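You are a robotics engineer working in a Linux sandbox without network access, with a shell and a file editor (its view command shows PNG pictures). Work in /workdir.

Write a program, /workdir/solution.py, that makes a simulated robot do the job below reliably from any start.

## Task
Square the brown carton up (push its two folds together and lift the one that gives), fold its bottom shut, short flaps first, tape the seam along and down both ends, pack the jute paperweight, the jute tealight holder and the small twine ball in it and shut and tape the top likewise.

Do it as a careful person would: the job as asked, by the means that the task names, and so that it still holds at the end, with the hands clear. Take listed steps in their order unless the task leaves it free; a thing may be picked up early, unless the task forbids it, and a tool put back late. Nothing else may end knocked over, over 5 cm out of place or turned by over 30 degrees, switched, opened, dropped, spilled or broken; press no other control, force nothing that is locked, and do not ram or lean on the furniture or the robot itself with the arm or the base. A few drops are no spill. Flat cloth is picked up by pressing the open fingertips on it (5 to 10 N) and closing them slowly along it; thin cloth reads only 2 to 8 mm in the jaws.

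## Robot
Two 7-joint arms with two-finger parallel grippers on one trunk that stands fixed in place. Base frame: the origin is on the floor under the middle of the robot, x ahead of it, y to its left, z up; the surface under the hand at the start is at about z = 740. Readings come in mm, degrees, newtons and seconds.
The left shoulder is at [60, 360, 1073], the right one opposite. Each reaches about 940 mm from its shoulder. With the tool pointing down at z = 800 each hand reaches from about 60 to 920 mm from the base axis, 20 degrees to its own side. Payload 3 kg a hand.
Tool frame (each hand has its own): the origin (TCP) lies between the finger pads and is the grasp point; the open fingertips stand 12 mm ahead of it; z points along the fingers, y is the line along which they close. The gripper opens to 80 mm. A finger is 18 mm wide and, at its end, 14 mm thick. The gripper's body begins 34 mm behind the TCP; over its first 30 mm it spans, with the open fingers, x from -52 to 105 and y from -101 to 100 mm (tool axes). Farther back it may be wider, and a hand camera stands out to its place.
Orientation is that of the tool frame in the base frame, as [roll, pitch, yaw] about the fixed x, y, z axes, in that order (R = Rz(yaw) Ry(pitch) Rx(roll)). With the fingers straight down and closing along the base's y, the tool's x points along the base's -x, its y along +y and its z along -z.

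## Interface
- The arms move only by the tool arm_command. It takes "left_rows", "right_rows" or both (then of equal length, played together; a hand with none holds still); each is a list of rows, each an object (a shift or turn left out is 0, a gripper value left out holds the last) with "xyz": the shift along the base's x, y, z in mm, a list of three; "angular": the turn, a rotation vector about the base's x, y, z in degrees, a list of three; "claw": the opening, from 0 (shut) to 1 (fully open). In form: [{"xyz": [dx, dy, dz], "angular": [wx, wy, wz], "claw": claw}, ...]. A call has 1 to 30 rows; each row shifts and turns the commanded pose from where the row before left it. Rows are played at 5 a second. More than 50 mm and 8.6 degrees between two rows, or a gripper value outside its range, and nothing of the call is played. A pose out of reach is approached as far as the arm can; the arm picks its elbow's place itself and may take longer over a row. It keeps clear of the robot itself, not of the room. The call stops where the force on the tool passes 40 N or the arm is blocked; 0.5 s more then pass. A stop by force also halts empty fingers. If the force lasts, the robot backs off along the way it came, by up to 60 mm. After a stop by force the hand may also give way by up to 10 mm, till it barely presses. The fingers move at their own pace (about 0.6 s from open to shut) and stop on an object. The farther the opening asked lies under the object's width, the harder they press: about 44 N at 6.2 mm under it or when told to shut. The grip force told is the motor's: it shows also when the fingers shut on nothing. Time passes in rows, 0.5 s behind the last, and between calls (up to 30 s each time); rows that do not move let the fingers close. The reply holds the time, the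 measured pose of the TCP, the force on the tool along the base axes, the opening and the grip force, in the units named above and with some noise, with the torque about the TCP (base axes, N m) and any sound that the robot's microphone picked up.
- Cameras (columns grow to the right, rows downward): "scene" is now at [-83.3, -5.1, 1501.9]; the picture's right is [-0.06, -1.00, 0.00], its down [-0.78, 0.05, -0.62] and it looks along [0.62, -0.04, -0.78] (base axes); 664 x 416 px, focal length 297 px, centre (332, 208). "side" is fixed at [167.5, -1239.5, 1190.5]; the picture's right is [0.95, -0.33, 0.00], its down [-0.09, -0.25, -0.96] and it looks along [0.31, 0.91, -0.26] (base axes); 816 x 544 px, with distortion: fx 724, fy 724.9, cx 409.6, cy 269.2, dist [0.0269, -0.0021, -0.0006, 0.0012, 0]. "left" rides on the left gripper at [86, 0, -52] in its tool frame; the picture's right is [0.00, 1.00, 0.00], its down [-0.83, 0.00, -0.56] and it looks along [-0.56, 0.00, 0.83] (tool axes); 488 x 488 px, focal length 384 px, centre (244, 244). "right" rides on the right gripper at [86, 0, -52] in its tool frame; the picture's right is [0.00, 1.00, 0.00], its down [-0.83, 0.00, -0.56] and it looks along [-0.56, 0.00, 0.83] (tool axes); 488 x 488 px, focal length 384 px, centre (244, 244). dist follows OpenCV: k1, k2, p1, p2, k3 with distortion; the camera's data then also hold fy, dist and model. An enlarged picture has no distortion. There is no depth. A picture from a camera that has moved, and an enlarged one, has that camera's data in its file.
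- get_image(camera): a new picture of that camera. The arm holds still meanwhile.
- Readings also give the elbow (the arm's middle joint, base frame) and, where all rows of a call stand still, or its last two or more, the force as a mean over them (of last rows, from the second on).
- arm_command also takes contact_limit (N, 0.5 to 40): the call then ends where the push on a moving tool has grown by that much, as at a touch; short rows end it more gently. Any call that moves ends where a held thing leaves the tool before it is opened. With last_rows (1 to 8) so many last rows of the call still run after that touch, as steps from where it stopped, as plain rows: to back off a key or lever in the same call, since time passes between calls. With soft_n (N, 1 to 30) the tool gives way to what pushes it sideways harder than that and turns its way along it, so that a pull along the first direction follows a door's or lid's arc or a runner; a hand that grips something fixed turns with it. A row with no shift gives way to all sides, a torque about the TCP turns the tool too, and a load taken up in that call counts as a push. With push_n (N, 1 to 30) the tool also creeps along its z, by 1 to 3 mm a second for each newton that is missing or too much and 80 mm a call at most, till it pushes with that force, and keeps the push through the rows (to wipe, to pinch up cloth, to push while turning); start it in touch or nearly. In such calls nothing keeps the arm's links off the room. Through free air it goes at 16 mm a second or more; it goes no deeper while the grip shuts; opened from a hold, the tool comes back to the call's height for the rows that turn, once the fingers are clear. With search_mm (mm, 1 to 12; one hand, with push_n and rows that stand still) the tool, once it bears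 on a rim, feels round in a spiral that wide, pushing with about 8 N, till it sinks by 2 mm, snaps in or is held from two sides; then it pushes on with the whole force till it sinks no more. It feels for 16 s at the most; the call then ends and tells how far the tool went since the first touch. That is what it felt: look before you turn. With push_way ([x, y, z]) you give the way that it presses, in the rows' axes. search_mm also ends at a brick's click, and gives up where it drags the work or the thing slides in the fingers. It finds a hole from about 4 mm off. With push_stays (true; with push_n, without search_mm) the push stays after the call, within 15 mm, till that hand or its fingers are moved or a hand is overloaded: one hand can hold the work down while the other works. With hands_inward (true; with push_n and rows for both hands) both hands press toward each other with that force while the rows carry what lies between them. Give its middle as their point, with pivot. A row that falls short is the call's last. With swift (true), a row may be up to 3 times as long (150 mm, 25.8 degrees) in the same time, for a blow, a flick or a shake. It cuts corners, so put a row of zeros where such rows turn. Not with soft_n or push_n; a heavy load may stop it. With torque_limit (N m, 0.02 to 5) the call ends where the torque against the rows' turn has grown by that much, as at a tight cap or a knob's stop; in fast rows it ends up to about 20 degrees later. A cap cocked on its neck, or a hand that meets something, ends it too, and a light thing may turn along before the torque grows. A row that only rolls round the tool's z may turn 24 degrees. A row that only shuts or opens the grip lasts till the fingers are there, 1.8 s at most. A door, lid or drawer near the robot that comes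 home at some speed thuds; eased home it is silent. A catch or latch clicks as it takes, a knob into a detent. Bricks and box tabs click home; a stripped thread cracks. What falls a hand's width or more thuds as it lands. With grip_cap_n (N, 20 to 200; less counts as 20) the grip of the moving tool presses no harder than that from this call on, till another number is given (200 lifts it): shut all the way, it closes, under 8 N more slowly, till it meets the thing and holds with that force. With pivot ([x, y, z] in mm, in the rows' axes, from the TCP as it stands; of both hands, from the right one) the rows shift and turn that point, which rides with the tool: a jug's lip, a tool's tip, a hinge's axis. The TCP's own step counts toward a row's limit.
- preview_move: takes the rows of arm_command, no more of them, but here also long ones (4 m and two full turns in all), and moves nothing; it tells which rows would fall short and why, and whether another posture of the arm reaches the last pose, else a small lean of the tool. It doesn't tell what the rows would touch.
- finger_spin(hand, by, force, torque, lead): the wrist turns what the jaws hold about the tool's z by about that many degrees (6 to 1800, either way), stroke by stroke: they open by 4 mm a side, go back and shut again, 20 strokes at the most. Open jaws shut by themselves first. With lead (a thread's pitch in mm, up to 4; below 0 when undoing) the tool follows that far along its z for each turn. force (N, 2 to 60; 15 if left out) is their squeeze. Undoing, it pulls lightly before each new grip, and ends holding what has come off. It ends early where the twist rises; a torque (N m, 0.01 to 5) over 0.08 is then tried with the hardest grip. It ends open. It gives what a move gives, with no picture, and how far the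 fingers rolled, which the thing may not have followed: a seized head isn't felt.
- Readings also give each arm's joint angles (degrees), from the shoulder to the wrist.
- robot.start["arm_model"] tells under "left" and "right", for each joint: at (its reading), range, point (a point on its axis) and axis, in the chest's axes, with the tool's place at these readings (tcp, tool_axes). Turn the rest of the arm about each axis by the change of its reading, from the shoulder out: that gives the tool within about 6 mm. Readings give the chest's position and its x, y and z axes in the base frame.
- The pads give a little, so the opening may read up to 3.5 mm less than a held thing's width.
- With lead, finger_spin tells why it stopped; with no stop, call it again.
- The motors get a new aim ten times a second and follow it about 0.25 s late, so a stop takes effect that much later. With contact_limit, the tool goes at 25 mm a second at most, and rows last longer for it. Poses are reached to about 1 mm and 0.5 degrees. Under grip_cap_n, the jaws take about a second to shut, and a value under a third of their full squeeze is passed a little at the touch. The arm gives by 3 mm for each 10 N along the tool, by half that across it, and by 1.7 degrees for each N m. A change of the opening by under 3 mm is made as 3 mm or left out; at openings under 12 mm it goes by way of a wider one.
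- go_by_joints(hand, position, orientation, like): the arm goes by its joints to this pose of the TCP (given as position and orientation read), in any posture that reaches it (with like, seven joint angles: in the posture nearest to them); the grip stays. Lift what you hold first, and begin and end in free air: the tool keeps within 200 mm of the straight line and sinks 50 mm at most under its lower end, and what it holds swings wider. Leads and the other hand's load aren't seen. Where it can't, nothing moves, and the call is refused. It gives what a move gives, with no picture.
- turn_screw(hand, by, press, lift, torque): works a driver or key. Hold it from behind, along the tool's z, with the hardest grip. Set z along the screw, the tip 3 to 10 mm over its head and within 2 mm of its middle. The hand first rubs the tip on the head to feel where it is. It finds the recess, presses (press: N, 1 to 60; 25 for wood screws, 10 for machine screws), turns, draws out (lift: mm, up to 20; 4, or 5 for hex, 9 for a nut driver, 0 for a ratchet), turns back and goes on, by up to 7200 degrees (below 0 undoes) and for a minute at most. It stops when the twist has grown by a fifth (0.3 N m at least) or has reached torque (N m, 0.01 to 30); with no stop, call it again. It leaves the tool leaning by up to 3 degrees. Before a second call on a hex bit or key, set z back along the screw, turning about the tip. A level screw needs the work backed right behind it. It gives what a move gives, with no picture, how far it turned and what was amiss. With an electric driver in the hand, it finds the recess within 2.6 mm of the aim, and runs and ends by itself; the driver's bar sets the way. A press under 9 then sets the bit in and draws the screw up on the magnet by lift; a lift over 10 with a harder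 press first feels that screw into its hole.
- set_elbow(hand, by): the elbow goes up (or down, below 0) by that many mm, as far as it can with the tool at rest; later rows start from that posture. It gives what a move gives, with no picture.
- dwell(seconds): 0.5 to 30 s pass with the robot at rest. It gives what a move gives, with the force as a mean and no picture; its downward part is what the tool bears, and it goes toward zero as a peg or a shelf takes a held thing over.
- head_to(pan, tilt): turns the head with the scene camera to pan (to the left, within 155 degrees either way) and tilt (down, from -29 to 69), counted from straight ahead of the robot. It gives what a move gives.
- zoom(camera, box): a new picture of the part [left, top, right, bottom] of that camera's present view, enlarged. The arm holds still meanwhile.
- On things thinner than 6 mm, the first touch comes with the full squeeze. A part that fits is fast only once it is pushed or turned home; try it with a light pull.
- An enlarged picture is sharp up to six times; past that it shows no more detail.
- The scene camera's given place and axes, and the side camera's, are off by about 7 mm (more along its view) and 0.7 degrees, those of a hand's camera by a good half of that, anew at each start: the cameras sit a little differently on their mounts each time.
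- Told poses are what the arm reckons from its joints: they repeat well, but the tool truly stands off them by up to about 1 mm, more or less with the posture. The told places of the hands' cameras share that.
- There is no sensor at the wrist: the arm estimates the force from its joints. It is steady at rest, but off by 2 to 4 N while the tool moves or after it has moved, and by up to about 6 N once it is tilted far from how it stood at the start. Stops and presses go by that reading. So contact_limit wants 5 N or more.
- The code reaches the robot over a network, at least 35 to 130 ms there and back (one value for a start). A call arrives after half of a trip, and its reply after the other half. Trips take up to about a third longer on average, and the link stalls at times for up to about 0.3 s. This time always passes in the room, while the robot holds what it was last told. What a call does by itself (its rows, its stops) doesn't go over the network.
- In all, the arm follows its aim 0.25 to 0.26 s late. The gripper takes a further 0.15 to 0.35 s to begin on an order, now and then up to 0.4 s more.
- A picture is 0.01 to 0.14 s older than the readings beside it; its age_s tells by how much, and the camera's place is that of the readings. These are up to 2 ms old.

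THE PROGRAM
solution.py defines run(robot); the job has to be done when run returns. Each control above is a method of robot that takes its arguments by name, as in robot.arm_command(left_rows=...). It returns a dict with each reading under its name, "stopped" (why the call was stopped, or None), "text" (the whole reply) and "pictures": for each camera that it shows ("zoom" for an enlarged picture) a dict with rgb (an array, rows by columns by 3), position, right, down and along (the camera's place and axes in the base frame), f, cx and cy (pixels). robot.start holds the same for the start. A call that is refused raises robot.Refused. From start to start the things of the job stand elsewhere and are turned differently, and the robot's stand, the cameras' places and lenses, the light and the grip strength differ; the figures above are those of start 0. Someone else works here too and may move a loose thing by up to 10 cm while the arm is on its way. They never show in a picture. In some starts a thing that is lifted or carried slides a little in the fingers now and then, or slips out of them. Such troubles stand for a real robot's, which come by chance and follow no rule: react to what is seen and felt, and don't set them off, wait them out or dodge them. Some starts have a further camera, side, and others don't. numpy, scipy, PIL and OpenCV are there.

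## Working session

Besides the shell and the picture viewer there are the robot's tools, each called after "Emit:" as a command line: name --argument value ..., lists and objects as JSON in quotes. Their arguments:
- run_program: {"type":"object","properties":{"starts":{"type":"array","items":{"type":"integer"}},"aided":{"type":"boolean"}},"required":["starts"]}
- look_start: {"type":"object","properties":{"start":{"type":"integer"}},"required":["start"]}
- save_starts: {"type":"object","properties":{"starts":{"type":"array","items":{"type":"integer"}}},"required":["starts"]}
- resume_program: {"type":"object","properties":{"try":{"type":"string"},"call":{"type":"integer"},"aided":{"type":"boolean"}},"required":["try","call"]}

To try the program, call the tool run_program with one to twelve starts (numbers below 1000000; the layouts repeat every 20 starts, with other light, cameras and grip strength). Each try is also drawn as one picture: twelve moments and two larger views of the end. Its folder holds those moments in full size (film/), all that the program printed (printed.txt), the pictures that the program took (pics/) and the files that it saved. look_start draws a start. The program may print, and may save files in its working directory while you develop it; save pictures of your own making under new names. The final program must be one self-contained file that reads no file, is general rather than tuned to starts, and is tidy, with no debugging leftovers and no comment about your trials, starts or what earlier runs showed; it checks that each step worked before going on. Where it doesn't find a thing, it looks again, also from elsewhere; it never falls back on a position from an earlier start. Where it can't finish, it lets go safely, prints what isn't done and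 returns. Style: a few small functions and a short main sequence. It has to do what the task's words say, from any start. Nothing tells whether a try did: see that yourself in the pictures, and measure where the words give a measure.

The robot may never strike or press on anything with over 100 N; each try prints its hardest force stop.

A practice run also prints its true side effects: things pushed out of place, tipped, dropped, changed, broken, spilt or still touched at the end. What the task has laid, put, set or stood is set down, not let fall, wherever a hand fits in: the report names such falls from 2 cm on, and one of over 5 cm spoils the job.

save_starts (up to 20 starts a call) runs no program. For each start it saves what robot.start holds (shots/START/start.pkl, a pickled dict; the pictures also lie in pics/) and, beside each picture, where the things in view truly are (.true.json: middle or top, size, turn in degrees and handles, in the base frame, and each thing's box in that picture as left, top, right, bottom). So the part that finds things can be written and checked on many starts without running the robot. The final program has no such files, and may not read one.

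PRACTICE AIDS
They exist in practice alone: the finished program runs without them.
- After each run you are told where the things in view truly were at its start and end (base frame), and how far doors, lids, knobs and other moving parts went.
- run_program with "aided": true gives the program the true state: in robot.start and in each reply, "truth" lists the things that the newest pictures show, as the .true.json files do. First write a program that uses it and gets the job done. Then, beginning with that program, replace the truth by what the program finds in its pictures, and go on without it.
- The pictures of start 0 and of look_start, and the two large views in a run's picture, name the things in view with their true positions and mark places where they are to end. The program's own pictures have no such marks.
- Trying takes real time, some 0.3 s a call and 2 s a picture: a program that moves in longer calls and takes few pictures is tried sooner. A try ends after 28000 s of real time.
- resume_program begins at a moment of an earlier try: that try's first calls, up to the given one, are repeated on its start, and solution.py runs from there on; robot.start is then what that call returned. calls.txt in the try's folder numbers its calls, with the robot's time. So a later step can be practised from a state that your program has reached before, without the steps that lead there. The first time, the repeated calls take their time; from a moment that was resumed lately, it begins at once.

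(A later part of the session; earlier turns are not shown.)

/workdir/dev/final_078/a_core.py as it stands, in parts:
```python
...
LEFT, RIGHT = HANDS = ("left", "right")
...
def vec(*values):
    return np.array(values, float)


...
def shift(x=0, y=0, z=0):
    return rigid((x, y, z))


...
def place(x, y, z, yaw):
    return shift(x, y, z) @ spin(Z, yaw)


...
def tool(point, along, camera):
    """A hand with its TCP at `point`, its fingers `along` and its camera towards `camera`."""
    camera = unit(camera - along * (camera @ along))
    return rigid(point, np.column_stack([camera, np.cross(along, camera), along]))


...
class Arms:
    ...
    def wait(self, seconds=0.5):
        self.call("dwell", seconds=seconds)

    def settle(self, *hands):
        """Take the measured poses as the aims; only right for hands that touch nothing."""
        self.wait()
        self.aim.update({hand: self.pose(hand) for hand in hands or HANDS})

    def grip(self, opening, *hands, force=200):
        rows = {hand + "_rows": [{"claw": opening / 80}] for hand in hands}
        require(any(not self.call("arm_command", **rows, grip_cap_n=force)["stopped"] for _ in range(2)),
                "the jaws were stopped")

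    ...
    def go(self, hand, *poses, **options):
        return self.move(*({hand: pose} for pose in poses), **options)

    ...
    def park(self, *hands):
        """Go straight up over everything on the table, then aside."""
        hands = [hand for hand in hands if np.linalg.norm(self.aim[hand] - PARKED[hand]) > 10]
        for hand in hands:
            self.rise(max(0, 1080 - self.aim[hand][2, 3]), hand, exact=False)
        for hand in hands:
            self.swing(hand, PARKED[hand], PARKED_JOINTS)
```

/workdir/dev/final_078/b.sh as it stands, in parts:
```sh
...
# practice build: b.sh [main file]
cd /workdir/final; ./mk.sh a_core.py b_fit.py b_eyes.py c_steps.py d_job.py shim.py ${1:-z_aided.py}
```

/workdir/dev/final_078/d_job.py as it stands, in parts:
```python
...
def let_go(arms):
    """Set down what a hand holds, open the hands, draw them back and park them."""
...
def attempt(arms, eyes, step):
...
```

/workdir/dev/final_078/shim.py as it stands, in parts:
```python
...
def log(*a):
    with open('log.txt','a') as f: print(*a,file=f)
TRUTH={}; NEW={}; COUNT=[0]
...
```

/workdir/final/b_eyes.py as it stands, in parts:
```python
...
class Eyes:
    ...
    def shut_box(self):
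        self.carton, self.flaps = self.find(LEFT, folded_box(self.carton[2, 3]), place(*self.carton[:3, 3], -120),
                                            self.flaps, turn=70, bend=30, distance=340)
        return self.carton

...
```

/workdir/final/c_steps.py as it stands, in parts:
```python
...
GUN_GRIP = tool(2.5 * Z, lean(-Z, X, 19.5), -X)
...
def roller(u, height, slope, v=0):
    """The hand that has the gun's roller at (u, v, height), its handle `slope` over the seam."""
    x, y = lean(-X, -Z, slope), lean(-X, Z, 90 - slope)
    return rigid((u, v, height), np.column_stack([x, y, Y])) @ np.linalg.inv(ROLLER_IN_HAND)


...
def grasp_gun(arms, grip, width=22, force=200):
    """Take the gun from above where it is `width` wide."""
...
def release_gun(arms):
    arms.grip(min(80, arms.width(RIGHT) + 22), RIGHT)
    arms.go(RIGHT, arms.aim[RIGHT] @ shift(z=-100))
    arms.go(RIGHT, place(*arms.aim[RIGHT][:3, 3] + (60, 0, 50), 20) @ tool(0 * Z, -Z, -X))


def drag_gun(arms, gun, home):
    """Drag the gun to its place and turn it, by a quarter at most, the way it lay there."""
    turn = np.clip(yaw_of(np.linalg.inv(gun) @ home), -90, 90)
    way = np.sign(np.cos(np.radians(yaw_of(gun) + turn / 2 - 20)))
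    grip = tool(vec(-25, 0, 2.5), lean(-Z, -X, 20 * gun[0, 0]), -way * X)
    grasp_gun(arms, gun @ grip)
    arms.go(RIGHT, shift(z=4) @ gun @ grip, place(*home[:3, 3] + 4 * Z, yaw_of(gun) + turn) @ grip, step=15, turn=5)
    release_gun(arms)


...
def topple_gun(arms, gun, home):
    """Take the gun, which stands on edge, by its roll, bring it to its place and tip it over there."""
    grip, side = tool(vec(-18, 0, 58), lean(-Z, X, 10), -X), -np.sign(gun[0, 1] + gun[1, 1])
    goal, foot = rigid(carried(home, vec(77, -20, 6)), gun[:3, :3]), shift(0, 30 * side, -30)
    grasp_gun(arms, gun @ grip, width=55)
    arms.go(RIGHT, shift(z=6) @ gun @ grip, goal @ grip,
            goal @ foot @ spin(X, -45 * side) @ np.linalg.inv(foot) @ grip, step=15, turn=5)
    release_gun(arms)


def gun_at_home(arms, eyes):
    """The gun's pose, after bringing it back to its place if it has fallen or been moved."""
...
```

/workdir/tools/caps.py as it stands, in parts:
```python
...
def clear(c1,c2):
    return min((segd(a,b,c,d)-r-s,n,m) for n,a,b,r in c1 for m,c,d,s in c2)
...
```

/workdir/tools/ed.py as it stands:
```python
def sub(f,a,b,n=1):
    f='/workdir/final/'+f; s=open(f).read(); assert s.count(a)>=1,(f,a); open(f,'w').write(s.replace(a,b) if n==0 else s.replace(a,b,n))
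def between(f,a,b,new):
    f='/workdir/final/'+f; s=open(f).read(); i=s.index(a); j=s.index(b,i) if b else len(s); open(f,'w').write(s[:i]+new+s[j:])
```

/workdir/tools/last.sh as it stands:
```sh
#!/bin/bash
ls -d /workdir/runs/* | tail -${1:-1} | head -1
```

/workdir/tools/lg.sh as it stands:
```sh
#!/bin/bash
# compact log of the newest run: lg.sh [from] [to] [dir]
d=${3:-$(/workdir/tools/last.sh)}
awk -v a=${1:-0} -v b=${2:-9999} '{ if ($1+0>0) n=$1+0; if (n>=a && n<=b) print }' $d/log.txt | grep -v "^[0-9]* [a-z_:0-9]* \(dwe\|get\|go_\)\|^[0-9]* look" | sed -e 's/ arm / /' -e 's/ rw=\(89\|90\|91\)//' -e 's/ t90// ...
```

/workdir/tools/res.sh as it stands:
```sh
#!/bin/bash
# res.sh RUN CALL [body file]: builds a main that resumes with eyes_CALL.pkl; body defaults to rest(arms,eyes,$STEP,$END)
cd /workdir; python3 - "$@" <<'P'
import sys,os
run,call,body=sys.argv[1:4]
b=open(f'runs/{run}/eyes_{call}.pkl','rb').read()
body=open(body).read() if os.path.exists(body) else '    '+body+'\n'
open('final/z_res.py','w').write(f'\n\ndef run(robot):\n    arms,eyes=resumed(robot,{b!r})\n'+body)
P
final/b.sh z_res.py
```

```bash
cd /workdir && cut -c1-170 runs/079_start62/log.txt
```

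```text
1 resumed:1152 dwe L[350 600 1080] F[1 -1 0] w80.0 R[349 -601 1080] F[-1 0 0] w16.0 | C[296 -154 876] y-89 t90
== step 6 at call 1
2 look:400 arm R[384 -401 1246] F[0 1 -1] w79.8 | C[296 -154 876] y-89 t90
3 look:401 dwe L[350 599 1080] F[2 1 -2] w80.0 R[384 -401 1246] F[0 1 -2] w79.8 | C[296 -154 876] y-89 t90
4 view:384 get | C[296 -154 876] y-89 t90
   fit tape gun 0.30 [ 381. -449.  770. -119.    0.] err [  4.2 -38.3   0.  -10.6   0. ]
   fit tape gun 0.36 [ 449. -368.  770.   61.    0.] err [ 72.5  42.5   0.  -10.6   0. ]
   fit tape gun 0.38 [ 364. -519.  770. -113.    0.] err [ -12.9 -108.8    0.    -5.2    0. ]
   fit tape gun 0.53 [ 376. -469.  770.   73.    0.] err [ -0.5 -58.8   0.    1.3   0. ]
5 look:400 arm R[335 -466 1167] F[-1 0 -1] w79.8 | C[296 -154 876] y-89 t90
6 look:401 dwe L[350 600 1080] F[-1 1 -1] w80.0 R[335 -466 1166] F[-1 0 -1] w79.8 | C[296 -154 876] y-89 t90
7 view:384 get | C[296 -154 876] y-89 t90
   fit tape gun 0.27 [ 433. -420.  770.   48.    0.] err [ 56.7  -9.7   0.  -24.1   0. ]
   fit tape gun 0.35 [ 461. -318.  770.   64.    0.] err [84.3 91.8  0.  -7.8  0. ]
   fit tape gun 0.34 [ 390. -477.  770.  244.    0.] err [ 13.7 -66.8   0.   -7.7   0. ]
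   fit tape gun 0.56 [ 373. -473.  770.   73.    0.] err [ -3.3 -62.8   0.    0.9   0. ]
8 look:400 arm R[346 -470 1108] F[0 0 -2] w79.8 | C[296 -154 876] y-89 t90
9 look:401 dwe L[350 600 1080] F[-1 1 -2] w80.0 R[346 -470 1109] F[0 0 -2] w79.8 | C[296 -154 876] y-89 t90
10 view:384 get | C[296 -154 876] y-89 t90
   fit tape gun 0.27 [ 445. -407.  770.   50.    0.] err [ 68.3   3.5   0.  -22.    0. ]
   fit tape gun 0.32 [ 474. -362.  770.   54.    0.] err [ 97.5  48.6   0.  -17.5   0. ]
   fit tape gun 0.33 [ 390. -478.  770.  244.    0.] err [ 13.8 -67.3   0.   -7.6   0. ]
   fit tape gun 0.53 [ 374. -474.  770.   73.    0.] err [ -3.1 -63.7   0.    1.    0. ]
11 look:400 arm R[384 -412 1202] F[-1 -2 -1] w79.8 | C[296 -154 876] y-89 t90
12 look:401 dwe L[350 600 1080] F[0 1 0] w80.0 R[384 -412 1202] F[-1 -1 -1] w79.8 | C[296 -154 876] y-89 t90
13 view:384 get | C[296 -154 876] y-89 t90
   fit tape gun 0.54 [ 375. -473.  766.   73.    0.] err [ -1.4 -62.6  -5.    1.2   0. ]
14 grasp_gun:805 arm R[370 -490 928] F[-1 0 1] w77.0 | C[296 -154 876] y-89 t90
15 grasp_gun:806 arm R[370 -490 832] F[-1 0 0] w77.0 | C[296 -154 876] y-89 t90
16 grasp_gun:807 arm R[370 -490 828] F[-2 -2 -1] w77.0 | C[296 -154 876] y-89 t90
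17 grasp_gun:808 arm R[370 -490 828] F[-3 0 -1] w54.1 | C[296 -154 876] y-89 t90
18 grasp_gun:809 dwe L[350 600 1080] F[0 0 0] w80.0 R[370 -490 828] F[-2 -1 -1] w54.1 | C[296 -154 876] y-89 t90
19 topple_gun:848 arm R[436 -445 828] F[0 0 -3] w54.7 | C[296 -150 876] y-89 t90
20 release_gun:814 arm R[436 -445 828] F[-1 0 2] w77.0 | C[295 -140 876] y-89 t90
21 release_gun:815 arm R[408 -444 856] F[0 0 2] w76.6 | C[295 -136 876] y-89 t90
TROUBLE the right hand fell short
22 let_go:1072 dwe L[350 600 1080] F[0 1 0] w80.0 R[408 -444 856] F[0 0 2] w76.6 | C[295 -136 876] y-89 t90
23 let_go:1076 arm R[408 -444 856] F[0 0 2] w79.7 | C[295 -136 876] y-89 t90
24 let_go:1077 arm R[408 -444 856] F[0 0 2] w79.7 | C[295 -136 876] y-89 t90
25 let_go:1079 arm R[409 -444 1027] F[1 1 -1] w79.7 | C[295 -136 876] y-89 t90
26 let_go:1079 go_ R[350 -600 1080] F[-2 1 -1] w79.7 | C[295 -136 876] y-89 t90
27 let_go:1079 arm R[350 -600 1080] F[-2 2 -1] w79.7 | C[295 -136 876] y-89 t90
28 let_go:1072 dwe L[350 600 1080] F[0 0 -1] w80.0 R[350 -600 1080] F[-2 2 0] w79.7 | C[295 -136 876] y-89 t90
29 let_go:1076 arm L[350 600 1080] F[0 0 -1] w80.0 | C[295 -136 876] y-89 t90
30 let_go:1077 arm L[349 599 1110] F[1 0 -1] w80.0 | C[295 -136 876] y-89 t90
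31 let_go:1079 arm L[349 600 1110] F[1 -1 0] w80.0 | C[295 -136 876] y-89 t90
32 let_go:1079 go_ L[350 600 1080] F[2 0 -2] w80.0 | C[295 -136 876] y-89 t90
33 let_go:1079 arm L[350 600 1080] F[2 0 -1] w80.0 | C[295 -136 876] y-89 t90
34 look:400 arm R[383 -401 1245] F[-1 -1 -1] w79.7 | C[295 -136 876] y-89 t90
35 look:401 dwe L[350 600 1080] F[2 0 -1] w80.0 R[383 -401 1245] F[-1 0 -1] w79.7 | C[295 -136 876] y-89 t90
36 view:384 get | C[295 -136 876] y-89 t90
   fit tape gun 0.83 [ 382. -373.  770.  -71.    0.] err 
   fit tape gun 0.58 [ 351. -281.  770.  108.    0.] err 
   fit tape gun 0.45 [ 411. -444.  770.  -70.    0.] err 
   fit tape gun 0.21 [ 414. -452.  770.  120.    0.] err 
37 look:400 arm R[393 -368 1039] F[-1 0 -1] w79.7 | C[295 -136 876] y-89 t90
38 look:401 dwe L[350 600 1080] F[1 -1 1] w80.0 R[393 -368 1039] F[-1 1 -1] w79.7 | C[295 -136 876] y-89 t90
39 view:384 get | C[295 -136 876] y-89 t90
   fit tape gun 0.81 [ 383. -374.  766.  -71.    0.] err [-1.1 -1.7 -5.   0.1  0. ]
40 grasp_gun:805 arm R[376 -350 873] F[-1 0 0] w43.7 | C[295 -136 876] y-89 t90
41 grasp_gun:806 arm R[375 -350 777] F[0 0 0] w43.7 | C[296 -127 876] y-90 t90
42 grasp_gun:807 arm R[375 -350 772] F[0 1 0] w43.7 | C[296 -127 876] y-90 t90
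43 grasp_gun:808 arm R[376 -350 772] F[-1 0 0] w22.1 | C[296 -127 876] y-90 t90
44 grasp_gun:809 dwe L[350 600 1080] F[0 1 -2] w80.0 R[376 -350 772] F[1 -1 0] w22.1 | C[296 -127 876] y-90 t90
45 drag_gun:825 arm R[411 -416 776] F[-4 2 5] w22.1 | C[296 -127 876] y-90 t90
46 release_gun:814 arm R[411 -416 776] F[-1 1 -1] w44.0 | C[296 -127 876] y-90 t90
47 release_gun:815 arm R[422 -418 876] F[-2 0 0] w44.0 | C[296 -127 876] y-90 t90
48 release_gun:816 arm R[482 -418 926] F[-1 1 -1] w44.0 | C[296 -127 876] y-90 t90
49 look:400 arm R[384 -401 1244] F[-2 0 -2] w80.0 | C[296 -127 876] y-90 t90
50 look:401 dwe L[350 600 1080] F[3 1 -2] w80.0 R[384 -401 1244] F[-2 0 -1] w80.0 | C[296 -127 876] y-90 t90
51 view:384 get | C[296 -127 876] y-90 t90
   fit tape gun 0.87 [ 434. -418.  770.   -6.    0.] err 
   fit tape gun 0.59 [ 337. -407.  770. -186.    0.] err 
   fit tape gun 0.45 [ 514. -426.  770.   -6.    0.] err 
   fit tape gun 0.27 [ 445. -414.  770.  173.    0.] err 
52 look:400 arm R[427 -399 1040] F[-1 1 0] w80.0 | C[296 -127 876] y-90 t90
53 look:401 dwe L[350 600 1080] F[1 0 -1] w80.0 R[427 -399 1040] F[-1 1 -1] w80.0 | C[296 -127 876] y-90 t90
54 view:384 get | C[296 -127 876] y-90 t90
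   fit tape gun 0.86 [ 436. -419.  766.   -6.    0.] err [ 0.1  0.3 -5.  -0.3  0. ]
== end at call 54
```

View /workdir/runs/079_start62/film.png

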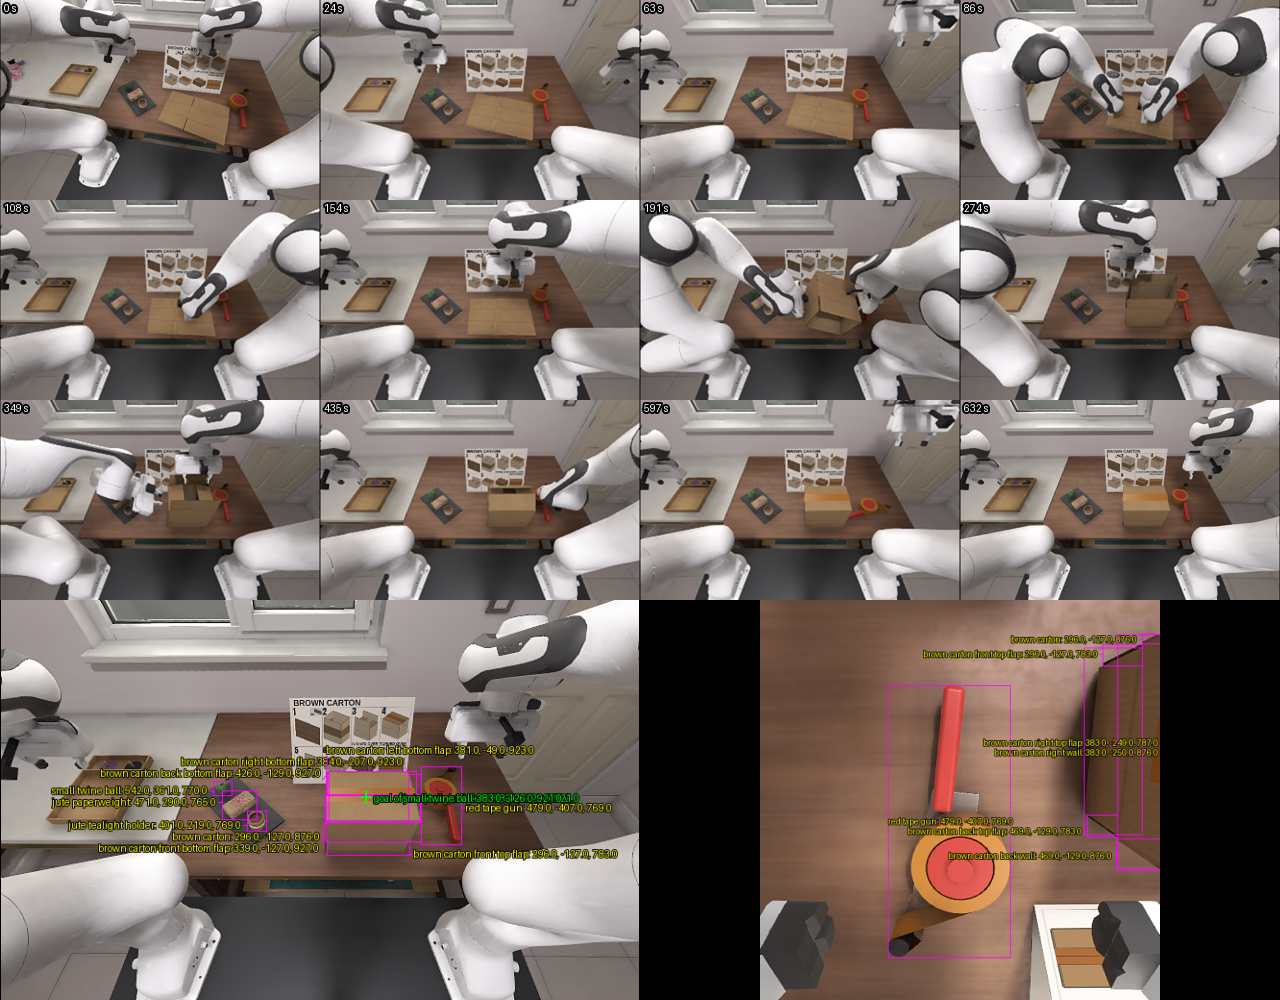

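```bash
cd /workdir && cat > /tmp/e.py <<'E'
exec(open('/workdir/tools/ed.py').read())
between('c_steps.py','    arms.go(RIGHT, arms.aim[RIGHT] @ shift(z=-100))','def drag_gun','''    clear = arms.aim[RIGHT] @ shift(z=-50)
    arms.go(RIGHT, clear, shift(z=50) @ clear, place(*clear[:3, 3] + (60, 0, 100), 20) @ tool(0 * Z, -Z, -X))


''')
sub('c_steps.py','vec(77, -20, 6)','vec(120, -45, 6)')
E
python3 /tmp/e.py; cat > /tmp/body.py <<'E'
    eyes.flaps=70
    for u,h,slope in ((230,-95,0),(230,-90,8),(200,-100,58)):
        if not attempt(arms,eyes,gun_at_home): return
        box=eyes.shut_box(); grip=gun_at_home(arms,eyes)@GUN_GRIP
        grasp_gun(arms,grip); arms.go(RIGHT,shift(z=150)@grip)
        arms.go(RIGHT,box@roller(230,120,60),box@roller(u-60,0,slope),box@roller(u-60,h,slope),exact=False)
        arms.grip(80,RIGHT); arms.wait(2); log('DROPPED',TRUTH.get('red tape gun')); arms.settle(); arms.go(RIGHT,arms.aim[RIGHT]@shift(z=-40),exact=False); arms.settle(); arms.park(RIGHT)
    attempt(arms,eyes,gun_at_home)
E
tools/res.sh 078_start62 224 /tmp/body.py
```

```text
(no output)
```

Emit:
resume_program --try "078_start62" --call 298 --aided true

```text
start 62: the program crashed; ended at 656 s after 62 calls; force stops 0; side effects: none; picture: runs/080_start62/film.png
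truly, at the start (base frame, mm): brown carton middle [409.0, -45.0, 742.0], turned -104.0 degrees; jute paperweight middle [471.0, 290.0, 765.0], turned -45.0 degrees; brown carton inside top [366.0, -34.0, 828.0], turned -104.0 degrees; jute tealight holder middle [401.0, 219.0, 769.0], turned -45.0 degrees; small twine ball middle [542.0, 361.0, 770.0], turned -45.0 degrees; carton leaflet middle [683.0, -95.0, 873.0], turned -89.0 degrees; project board middle [471.0, 290.0, 744.0], turned -45.0 degrees; brown carton front top flap middle [500.0, -68.0, 742.0], turned to 0.0 degrees (shut 90.0, open 0.0); brown carton left top flap middle [505.0, -33.0, 749.0], turned to 0.0 degrees (shut 90.0, open 0.0); brown carton back top flap middle [459.0, -232.0, 752.0], turned to 0.0 degrees (shut 90.0, open 0.0); brown carton left wall middle [418.0, -11.0, 749.0], turned to 2.0 degrees (shut 90.0, open 0.0); brown carton back wall middle [368.0, -210.0, 752.0], turned to 178.0 degrees (shut 90.0, open 0.0); red tape gun middle [478.0, -407.0, 769.0], turned -7.0 degrees; brown carton left bottom flap middle [331.0, 11.0, 749.0], turned to 0.0 degrees (shut 90.0, open 0.0); brown carton front bottom flap middle [318.0, -22.0, 742.0], turned to 0.0 degrees (shut 90.0, open 0.0)
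truly, at the end (base frame, mm): brown carton middle [296.0, -154.0, 876.0], turned -89.0 degrees; jute paperweight middle [471.0, 290.0, 765.0], turned -45.0 degrees; brown carton inside top [383.0, -153.0, 921.0], turned -89.0 degrees; jute tealight holder middle [401.0, 219.0, 769.0], turned -45.0 degrees; small twine ball middle [542.0, 361.0, 770.0], turned -45.0 degrees; red tape gun middle [475.0, -421.0, 769.0], turned -3.0 degrees; brown carton right wall middle [385.0, -276.0, 876.0], turned to 88.8 degrees (shut 90.0, open 0.0); brown carton right bottom flap middle [385.0, -233.0, 923.0], turned to 90.0 degrees (shut 90.0, open 0.0); brown carton back wall middle [470.0, -155.0, 876.0], turned to 91.2 degrees (shut 90.0, open 0.0); brown carton back bottom flap middle [427.0, -156.0, 927.0], turned to 90.2 degrees (shut 90.0, open 0.0); brown carton back top flap middle [470.0, -155.0, 783.0], turned to 0.5 degrees (shut 90.0, open 0.0); brown carton front bottom flap middle [340.0, -153.0, 927.0], turned to 90.2 degrees (shut 90.0, open 0.0); brown carton front top flap middle [297.0, -154.0, 783.0], turned to 0.8 degrees (shut 90.0, open 0.0); brown carton left bottom flap middle [382.0, -76.0, 923.0], turned to 90.0 degrees (shut 90.0, open 0.0); brown carton left wall middle [382.0, -33.0, 876.0], turned to 88.8 degrees (shut 90.0, open 0.0); brown carton left top flap middle [382.0, -33.0, 787.0], turned to 0.0 degrees (shut 90.0, open 0.0)
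truly, parts that move: brown carton front top flap turns from 90 (shut) to 0 (open) degrees: 0 at the start, 0 to 0.8 on the way, 0.8 at the end; brown carton left top flap turns from 90 (shut) to 0 (open) degrees: 0 at the start, 0 to 0 on the way, 0 at the end; brown carton back top flap turns from 90 (shut) to 0 (open) degrees: 0 at the start, 0 to 0.5 on the way, 0.5 at the end; brown carton left wall turns from 90 (shut) to 0 (open) degrees: 2 at the start, 2 to 88.8 on the way, 88.8 at the end; brown carton back wall turns from 90 (shut) to 0 (open) degrees: 178 at the start, 91.2 to 178 on the way, 91.2 at the end; brown carton left bottom flap turns from 90 (shut) to 0 (open) degrees: 0 at the start, 0 to 90 on the way, 90 at the end; brown carton front bottom flap turns from 90 (shut) to 0 (open) degrees: 0 at the start, 0 to 90.2 on the way, 90.2 at the end; brown carton right bottom flap turns from 90 (shut) to 0 (open) degrees: 90 at the start, 90 to 90 on the way, 90 at the end
Traceback (most recent call last):
  File "solution.py", line 1174, in run
    grasp_gun(arms,grip); arms.go(RIGHT,shift(z=150)@grip)
                          ~~~~~~~^^^^^^^^^^^^^^^^^^^^^^^^^
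  File "solution.py", line 182, in go
    return self.move(*({hand: pose} for pose in poses), **options)
           ~~~~~~~~~^^^^^^^^^^^^^^^^^^^^^^^^^^^^^^^^^^^^^^^^^^^^^^
  File "solution.py", line 175, in move
    require(not stopped or "contact_limit" in options, f"the arm was stopped ({stopped})")
    ~~~~~~~^^^^^^^^^^^^^^^^^^^^^^^^^^^^^^^^^^^^^^^^^^^^^^^^^^^^^^^^^^^^^^^^^^^^^^^^^^^^^^^
  File "solution.py", line 36, in require
    raise Trouble(complaint)
<run_path>.Trouble: the arm was stopped (stopped in row 3 (right hand): the held thing left the tool; the commanded pose is now the measured one)
```

```bash
cd /workdir && cat > /tmp/body.py <<'E'
    eyes.flaps=70
    for u,h,slope in ((230,-95,0),(230,-95,0),(230,-90,8),(200,-100,58),(230,-95,4)):
        if not attempt(arms,eyes,gun_at_home): return
        try:
            box=eyes.shut_box(); grip=gun_at_home(arms,eyes)@GUN_GRIP
            grasp_gun(arms,grip); arms.go(RIGHT,shift(z=150)@grip)
            arms.go(RIGHT,box@roller(230,120,60),box@roller(u-60,0,slope),box@roller(u-60,h,slope),exact=False)
            arms.grip(80,RIGHT); arms.wait(2); log('DROPPED',TRUTH.get('red tape gun')); arms.settle(); arms.go(RIGHT,arms.aim[RIGHT]@shift(z=-40),exact=False); arms.settle(); arms.park(RIGHT)
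        except Trouble: let_go(arms)
    attempt(arms,eyes,gun_at_home)
E
tools/res.sh 078_start62 224 /tmp/body.py
```

```text
(no output)
```

Emit:
resume_program --try "078_start62" --call 298 --aided true

```text
start 62: the program ran to its end; ended at 1175 s after 349 calls; force stops 0; side effects: none; picture: runs/081_start62/film.png
truly, at the start (base frame, mm): brown carton middle [409.0, -45.0, 742.0], turned -104.0 degrees; jute paperweight middle [471.0, 290.0, 765.0], turned -45.0 degrees; brown carton inside top [366.0, -34.0, 828.0], turned -104.0 degrees; jute tealight holder middle [401.0, 219.0, 769.0], turned -45.0 degrees; small twine ball middle [542.0, 361.0, 770.0], turned -45.0 degrees; carton leaflet middle [683.0, -95.0, 873.0], turned -89.0 degrees; project board middle [471.0, 290.0, 744.0], turned -45.0 degrees; brown carton front top flap middle [500.0, -68.0, 742.0], turned to 0.0 degrees (shut 90.0, open 0.0); brown carton left top flap middle [505.0, -33.0, 749.0], turned to 0.0 degrees (shut 90.0, open 0.0); brown carton back top flap middle [459.0, -232.0, 752.0], turned to 0.0 degrees (shut 90.0, open 0.0); brown carton left wall middle [418.0, -11.0, 749.0], turned to 2.0 degrees (shut 90.0, open 0.0); brown carton back wall middle [368.0, -210.0, 752.0], turned to 178.0 degrees (shut 90.0, open 0.0); red tape gun middle [478.0, -407.0, 769.0], turned -7.0 degrees; brown carton left bottom flap middle [331.0, 11.0, 749.0], turned to 0.0 degrees (shut 90.0, open 0.0); brown carton front bottom flap middle [318.0, -22.0, 742.0], turned to 0.0 degrees (shut 90.0, open 0.0)
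truly, at the end (base frame, mm): brown carton middle [290.0, -107.0, 876.0], turned -90.0 degrees; jute paperweight middle [471.0, 290.0, 765.0], turned -45.0 degrees; brown carton inside top [377.0, -107.0, 921.0], turned -90.0 degrees; jute tealight holder middle [401.0, 219.0, 769.0], turned -45.0 degrees; small twine ball middle [542.0, 361.0, 770.0], turned -45.0 degrees; red tape gun middle [255.0, -406.0, 769.0], turned -58.0 degrees; brown carton right wall middle [377.0, -231.0, 876.0], turned to 88.8 degrees (shut 90.0, open 0.0); brown carton right bottom flap middle [378.0, -187.0, 923.0], turned to 90.0 degrees (shut 90.0, open 0.0); lining kit tray middle [560.0, 808.0, 758.0], turned -90.0 degrees
truly, parts that move: brown carton front top flap turns from 90 (shut) to 0 (open) degrees: 0 at the start, -1 to 0.8 on the way, -0.1 at the end; brown carton left top flap turns from 90 (shut) to 0 (open) degrees: 0 at the start, 0 to 0 on the way, 0 at the end; brown carton back top flap turns from 90 (shut) to 0 (open) degrees: 0 at the start, 0 to 2.6 on the way, 1.3 at the end; brown carton left wall turns from 90 (shut) to 0 (open) degrees: 2 at the start, 2 to 88.8 on the way, 88.8 at the end; brown carton back wall turns from 90 (shut) to 0 (open) degrees: 178 at the start, 91.2 to 178 on the way, 91.2 at the end; brown carton left bottom flap turns from 90 (shut) to 0 (open) degrees: 0 at the start, 0 to 90 on the way, 90 at the end; brown carton front bottom flap turns from 90 (shut) to 0 (open) degrees: 0 at the start, 0 to 90.2 on the way, 90.2 at the end; brown carton right bottom flap turns from 90 (shut) to 0 (open) degrees: 90 at the start, 90 to 90 on the way, 90 at the end
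Trouble: the hand met the gun.
Trouble: the right hand fell short.
Trouble: the right hand fell short.
Trouble: the right hand fell short.
```

```bash
cd /workdir && d=$(ls -d runs/081*); grep -E "DROPPED|TROUBLE|topple|drag_gun|right_gun|STOP" $d/log.txt | cut -c1-170; grep -E "fit tape gun" $d/log.txt | awk '{printf "%s ", $4} END{print ""}'
```

```text
19 topple_gun:848 arm R[476 -475 830] F[-2 1 -4] w54.1 | C[296 -154 876] y-89 t90
33 drag_gun:825 arm R[410 -416 776] F[-1 0 -4] w22.1 | C[296 -154 876] y-89 t90
DROPPED {'name': 'red tape gun', 'centre': [328.0, -492.0, 769.0], 'size': [307.0, 125.0, 58.0], 'yaw': 110.0, 'tilt': 0, 'foot_top_z': [740.0, 798.0], 'handles': [[377.0
84 drag_gun:825 arm R[412 -430 777] F[-3 1 -1] w22.1 | C[296 -154 876] y-89 t90
98 drag_gun:825 arm R[410 -416 777] F[-2 -1 -4] w22.1 | C[296 -154 876] y-89 t90
DROPPED {'name': 'red tape gun', 'centre': [336.0, -483.0, 769.0], 'size': [307.0, 125.0, 58.0], 'yaw': 97.0, 'tilt': 0, 'foot_top_z': [740.0, 798.0], 'handles': [[365.0,
149 drag_gun:825 arm R[410 -422 777] F[-2 3 -1] w22.1 | C[296 -154 876] y-89 t90
DROPPED {'name': 'red tape gun', 'centre': [385.0, -452.0, 863.0], 'size': [307.0, 125.0, 58.0], 'yaw': 91.0, 'tilt': 90, 'foot_top_z': [736.0, 990.0], 'handles': [[387.0
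206 topple_gun:848 arm R[486 -514 830] F[0 1 -3] w50.1 | C[296 -154 876] y-89 t90
220 drag_gun:825 arm R[413 -431 778] F[-1 1 -2] w22.1 | C[296 -154 876] y-89 t90
230 grasp_gun:806 arm R[417 -431 794] F[-2 1 -1] w44.0 | C[299 -154 877] y-89 t90 STOP stopped in row 7 (right hand): the arm was blocked (forearm on something outside); 
TROUBLE the hand met the gun
254 drag_gun:825 arm R[410 -416 776] F[0 1 -4] w22.1 | C[299 -154 876] y-89 t90
DROPPED {'name': 'red tape gun', 'centre': [255.0, -406.0, 769.0], 'size': [307.0, 125.0, 58.0], 'yaw': -58.0, 'tilt': 0, 'foot_top_z': [740.0, 798.0], 'handles': [[191.0
TROUBLE the right hand fell short
TROUBLE the right hand fell short
TROUBLE the right hand fell short
0.30 0.36 0.38 0.53 0.26 0.35 0.34 0.56 0.27 0.29 0.33 0.54 0.55 0.85 0.60 0.43 0.25 0.84 0.86 0.60 0.45 0.26 0.86 0.86 0.63 0.45 0.27 0.85 0.85 0.60 0.44 0.26 0.74 0.87 0.64 0.43 0.28 0.83 0.86 0.59 0.45 0.27 0.86 0.87 0.60 0.46 0.26 0.86 0.85 0.60 0.44 0.27 0.77 0.87 0.60 0.42 0.27 0.85 0.87 0.60 0.42 0.27 0.85 0.32 0.36 0.70 0.35 0.38 0.45 0.63 0.22 0.36 0.42 0.61 0.21 0.54 0.85 0.56 0.39 0.19 0.71 0.83 0.64 0.42 0.26 0.80 0.87 0.64 0.43 0.28 0.82 0.87 0.60 0.45 0.26 0.85 0.86 0.63 0.45 0.26 0.85 0.86 0.61 0.39 0.24 0.84 0.85 0.61 0.39 0.20 0.83 0.85 0.61 0.39 0.21 0.82 
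```

```bash
cd /workdir && d=$(ls -d runs/081*); tools/lg.sh 190 232 $d | cut -c1-150; tools/lg.sh 282 304 $d | cut -c1-150; grep DROPPED $d/log.txt | sed -n '3,4p' | cut -c1-400; grep -E "^(22[89]|230|29[0-9]) " $d/joints.txt | cut -d']' -f2
```

```text
   fit tape gun 0.32 [ 442. -565.  770.  -71.    0.] err 
   fit tape gun 0.36 [ 440. -567.  770.  -77.    0.] err 
   fit tape gun 0.70 [ 400. -408.  770.  105.    0.] err 
   fit tape gun 0.35 [ 387. -414.  770.  -78.    0.] err 
   fit tape gun 0.38 [ 414. -469.  770.  105.    0.] err [-24.6  11.5   0.   -2.5   0. ]
   fit tape gun 0.45 [ 414. -469.  770.  104.    0.] err [-24.3  12.    0.   -2.9   0. ]
   fit tape gun 0.63 [ 399. -410.  770.  106.    0.] err [-39.3  70.5   0.   -1.2   0. ]
   fit tape gun 0.22 [ 421. -560.  770.  115.    0.] err [-17.2 -79.4   0.    7.9   0. ]
   fit tape gun 0.36 [ 414. -468.  770.  104.    0.] err [-24.   12.8   0.   -3.    0. ]
   fit tape gun 0.42 [ 414. -468.  770.  105.    0.] err [-24.8  12.6   0.   -2.1   0. ]
   fit tape gun 0.61 [ 400. -409.  770.  106.    0.] err [-38.5  71.5   0.   -1.5   0. ]
   fit tape gun 0.21 [ 421. -556.  770.  116.    0.] err [-17.2 -75.    0.    8.9   0. ]
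   fit tape gun 0.54 [ 402. -408.  766.  105.    0.] err [-36.5  73.   -5.   -1.8   0. ]
201 grasp_gun:805 R[407 -426 929] F[-1 1 -1] w77.0 | C[296 -154 876] y-89
202 grasp_gun:806 R[406 -426 832] F[-1 0 -1] w77.0 
203 grasp_gun:807 R[407 -426 828] F[-1 1 -1] w77.0 
204 grasp_gun:808 R[407 -426 828] F[-1 1 0] w50.2 
206 topple_gun:848 R[486 -514 830] F[0 1 -3] w50.1 
207 release_gun:814 R[485 -514 829] F[-1 1 -1] w72.2 
208 release_gun:816 R[514 -530 964] F[-1 0 0] w72.2 
   fit tape gun 0.85 [ 518. -559.  770.  119.    0.] err 
   fit tape gun 0.56 [ 567. -647.  770.  -61.    0.] err 
   fit tape gun 0.39 [ 487. -499.  770.  119.    0.] err 
   fit tape gun 0.19 [ 539. -631.  770.  130.    0.] err 
   fit tape gun 0.71 [ 520. -562.  768.  119.    0.] err [-2.   1.8 -2.8 -0.2  0. ]
215 grasp_gun:805 R[532 -584 874] F[-1 -1 -1] w44.0 
216 grasp_gun:806 R[532 -584 778] F[-1 0 -1] w44.0 
217 grasp_gun:807 R[532 -584 774] F[0 0 0] w44.0 
218 grasp_gun:808 R[532 -584 774] F[0 0 1] w22.1 
220 drag_gun:825 R[413 -431 778] F[-1 1 -2] w22.1 
221 release_gun:814 R[413 -431 778] F[0 1 0] w44.0 
222 release_gun:816 R[465 -435 927] F[-1 1 0] w44.0 
   fit tape gun 0.83 [ 433. -417.  770.   29.    0.] err 
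   fit tape gun 0.64 [ 435. -416.  770.   29.    0.] err 
   fit tape gun 0.42 [ 500. -379.  770.   30.    0.] err 
   fit tape gun 0.26 [ 438. -402.  770. -160.    0.] err 
   fit tape gun 0.80 [ 435. -419.  766.   29.    0.] err [ 0.5  1.  -4.2 -0.1  0. ]
229 grasp_gun:805 R[414 -430 874] F[-1 0 0] w44.0 
230 grasp_gun:806 R[417 -431 794] F[-2 1 -1] w44.0 | C[299 -154 877] y-89 STOP stopped in row 7 (right hand): the arm was blocked (forearm on somethin
TROUBLE the hand met the gun
232 let_go:1076 R[416 -431 793] F[-2 1 0] w60.0 | C[299 -154 876] y-89
283 R[436 -419 922] F[0 1 -6] w22.1 | C[299 -154 876] y-89
284 R[391 -362 999] F[0 0 -5] w23.0 | C[294 -132 876] y-87 HEARD rip, snap
285 R[391 -362 999] F[0 1 -1] w80.0 | C[290 -107 876] y-90
286 dwe L[350 600 1080] F[0 0 -1] w80.0 R[391 -362 999] F[0 1 -1] w80.0 
DROPPED {'name': 'red tape gun', 'centre': [255.0, -406.0, 769.0], 'size': [307.0, 125.0, 58.0], 'yaw': -58.0, 'tilt': 0, 'foot_top_z': [740.0, 798.0]
287 dwe L[350 600 1080] F[0 0 -1] w80.0 R[391 -362 999] F[0 1 -1] w80.0 
288 R[428 -368 1011] F[-1 2 -2] w80.0 
289 dwe L[350 600 1080] F[-2 1 0] w80.0 R[429 -368 1010] F[-1 2 -2] w80.0 
290 R[429 -368 1081] F[1 1 -1] w80.0 
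291 go_ R[350 -600 1080] F[-2 1 0] w80.0 
292 R[350 -600 1080] F[-2 1 0] w80.0 
   fit tape gun 0.86 [ 217. -381.  770.  -58.    0.] err 
   fit tape gun 0.61 [ 165. -297.  770.  122.    0.] err 
   fit tape gun 0.39 [ 257. -444.  770.  -57.    0.] err 
   fit tape gun 0.24 [ 265. -440.  770.  117.    0.] err 
   fit tape gun 0.84 [ 218. -381.  766.  -58.    0.] err [-0.1 -1.  -4.8 -0.5  0. ]
299 grasp_gun:805 R[220 -371 997] F[-1 1 -1] w44.0 
TROUBLE the right hand fell short
301 let_go:1076 R[220 -370 998] F[-1 1 -1] w60.0 
302 let_go:1077 R[229 -372 1026] F[-2 2 -2] w60.0 
303 let_go:1079 R[229 -372 1081] F[-1 1 -2] w60.0 
DROPPED {'name': 'red tape gun', 'centre': [385.0, -452.0, 863.0], 'size': [307.0, 125.0, 58.0], 'yaw': 91.0, 'tilt': 90, 'foot_top_z': [736.0, 990.0], 'handles': [[387.0, -543.0, 891.0]]}
DROPPED {'name': 'red tape gun', 'centre': [255.0, -406.0, 769.0], 'size': [307.0, 125.0, 58.0], 'yaw': -58.0, 'tilt': 0, 'foot_top_z': [740.0, 798.0], 'handles': [[191.0, -336.0, 769.0]]}
 [-80.4, -47.1, 65.5, 137.1, 30.0, 90.1, -38.2
 [-91.0, -36.2, 90.8, 151.7, 35.4, 50.8, -62.3
 [-111.8, -37.2, 115.9, 149.7, 45.0, 39.0, -65.8
 [-7.8, 16.5, 3.2, 104.7, 6.0, 131.9, -27.5
 [-13.3, -33.8, -24.0, 147.3, -14.4, 64.9, -27.3
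 [-13.3, -33.8, -23.9, 147.3, -14.4, 65.0, -27.2
 [-4.4, -26.1, -0.8, 116.9, -2.7, 110.7, -5.5
 [-4.4, -25.8, -0.9, 116.8, -2.5, 111.0, -5.7
 [-4.4, -25.8, -0.9, 116.8, -2.5, 111.0, -5.7
 [-3.4, -59.3, 0.3, 167.3, -1.0, 94.0, -3.2
 [-3.4, -59.2, 0.3, 167.2, -1.0, 94.1, -3.3
 [-3.4, -59.2, 0.3, 167.2, -1.0, 94.1, -3.3
 [-33.6, -69.1, 29.2, 173.8, 22.2, 92.5, -14.7
```

View /workdir/runs/081_start62/film.png

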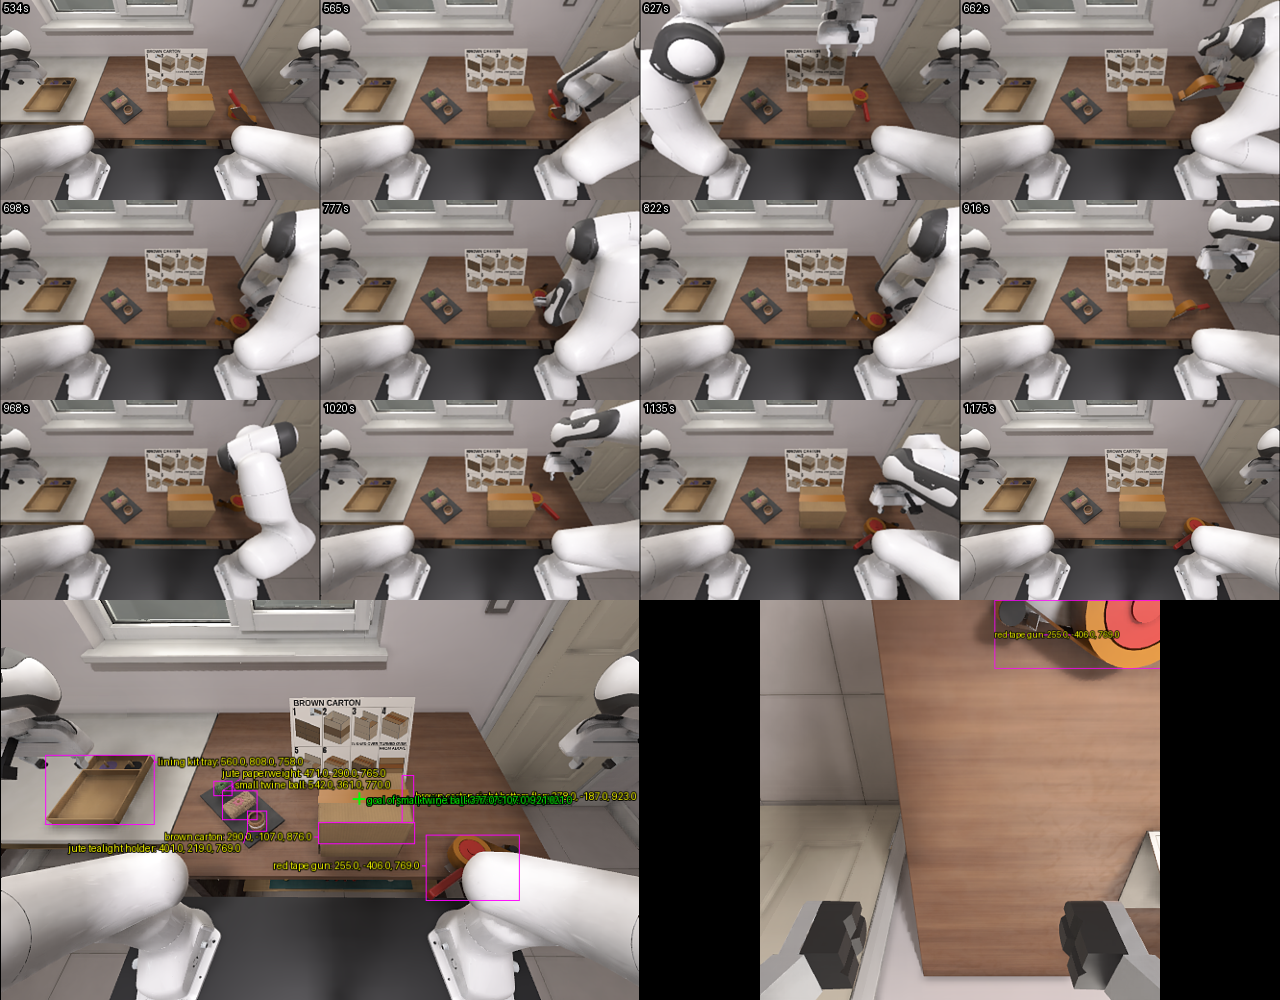

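```bash
cd /workdir && cat > /tmp/e.py <<'E'
exec(open('/workdir/tools/ed.py').read())
between('c_steps.py','    clear = arms.aim[RIGHT] @ shift(z=-50)','def drag_gun','''    arms.go(RIGHT, arms.aim[RIGHT] @ shift(z=-50))
    arms.park(RIGHT)


''')
E
python3 /tmp/e.py; grep "== step 1[34]" runs/078_start65/log.txt; tools/res.sh 078_start65 491 'rest(arms,eyes,14,16)'
```

```text
== step 13 at call 449
== step 14 at call 491
```

Emit:
resume_program --try "078_start65" --call 491 --aided true

```text
start 65: the program ran to its end; ended at 1204 s after 127 calls; force stops 0; side effects: none; picture: runs/082_start65/film.png
truly, at the start (base frame, mm): brown carton middle [637.0, -209.0, 742.0], turned -89.0 degrees; jute paperweight middle [703.0, 113.0, 765.0], turned -158.0 degrees; brown carton inside top [592.0, -210.0, 828.0], turned -89.0 degrees; jute tealight holder middle [666.0, 206.0, 769.0], turned -158.0 degrees; small twine ball middle [741.0, 21.0, 770.0], turned -158.0 degrees; project board middle [703.0, 113.0, 744.0], turned -158.0 degrees; brown carton front bottom flap middle [543.0, -211.0, 742.0], turned to 0.0 degrees (shut 90.0, open 0.0); brown carton back bottom flap middle [546.0, -381.0, 752.0], turned to 0.0 degrees (shut 90.0, open 0.0); brown carton left bottom flap middle [546.0, -176.0, 749.0], turned to 0.0 degrees (shut 90.0, open 0.0); brown carton right bottom flap middle [550.0, -416.0, 745.0], turned to -0.0 degrees (shut 90.0, open 0.0); brown carton back wall middle [640.0, -379.0, 752.0], turned to 178.0 degrees (shut 90.0, open 0.0); brown carton left wall middle [636.0, -174.0, 749.0], turned to 2.0 degrees (shut 90.0, open 0.0); brown carton left top flap middle [726.0, -173.0, 749.0], turned to 0.0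 degrees (shut 90.0, open 0.0); brown carton front top flap middle [730.0, -208.0, 742.0], turned to 0.0 degrees (shut 90.0, open 0.0); brown carton back top flap middle [733.0, -377.0, 752.0], turned to 0.0 degrees (shut 90.0, open 0.0)
truly, at the end (base frame, mm): brown carton middle [669.0, -161.0, 792.0], turned -90.0 degrees; jute paperweight middle [605.0, -71.0, 764.0], turned -180.0 degrees; brown carton inside top [583.0, -161.0, 748.0], turned -90.0 degrees; jute tealight holder middle [609.0, -246.0, 767.0], turned -135.0 degrees; small twine ball middle [599.0, -165.0, 764.0], turned -136.0 degrees; red tape gun middle [766.0, -627.0, 769.0], turned -1.0 degrees; brown carton right top flap middle [581.0, -242.0, 839.0], turned to 90.0 degrees (shut 90.0, open 0.0)
truly, parts that move: brown carton front bottom flap turns from 90 (shut) to 0 (open) degrees: 0 at the start, 0 to 90.3 on the way, 90 at the end; brown carton back bottom flap turns from 90 (shut) to 0 (open) degrees: 0 at the start, -1.4 to 90.3 on the way, 90 at the end; brown carton left bottom flap turns from 90 (shut) to 0 (open) degrees: 0 at the start, -3.7 to 126.1 on the way, 89.7 at the end; brown carton right bottom flap turns from 90 (shut) to 0 (open) degrees: -0 at the start, -0.1 to 121.3 on the way, 89.7 at the end; brown carton back wall turns from 90 (shut) to 0 (open) degrees: 178 at the start, 47.3 to 178 on the way, 91.8 at the end; brown carton left wall turns from 90 (shut) to 0 (open) degrees: 2 at the start, 2 to 132.7 on the way, 88.2 at the end; brown carton left top flap turns from 90 (shut) to 0 (open) degrees: 0 at the start, -1.4 to 122.1 on the way, 90 at the end; brown carton front top flap turns from 90 (shut) to 0 (open) degrees: 0 at the start, -0.2 to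 90.3 on the way, 90.2 at the end
```

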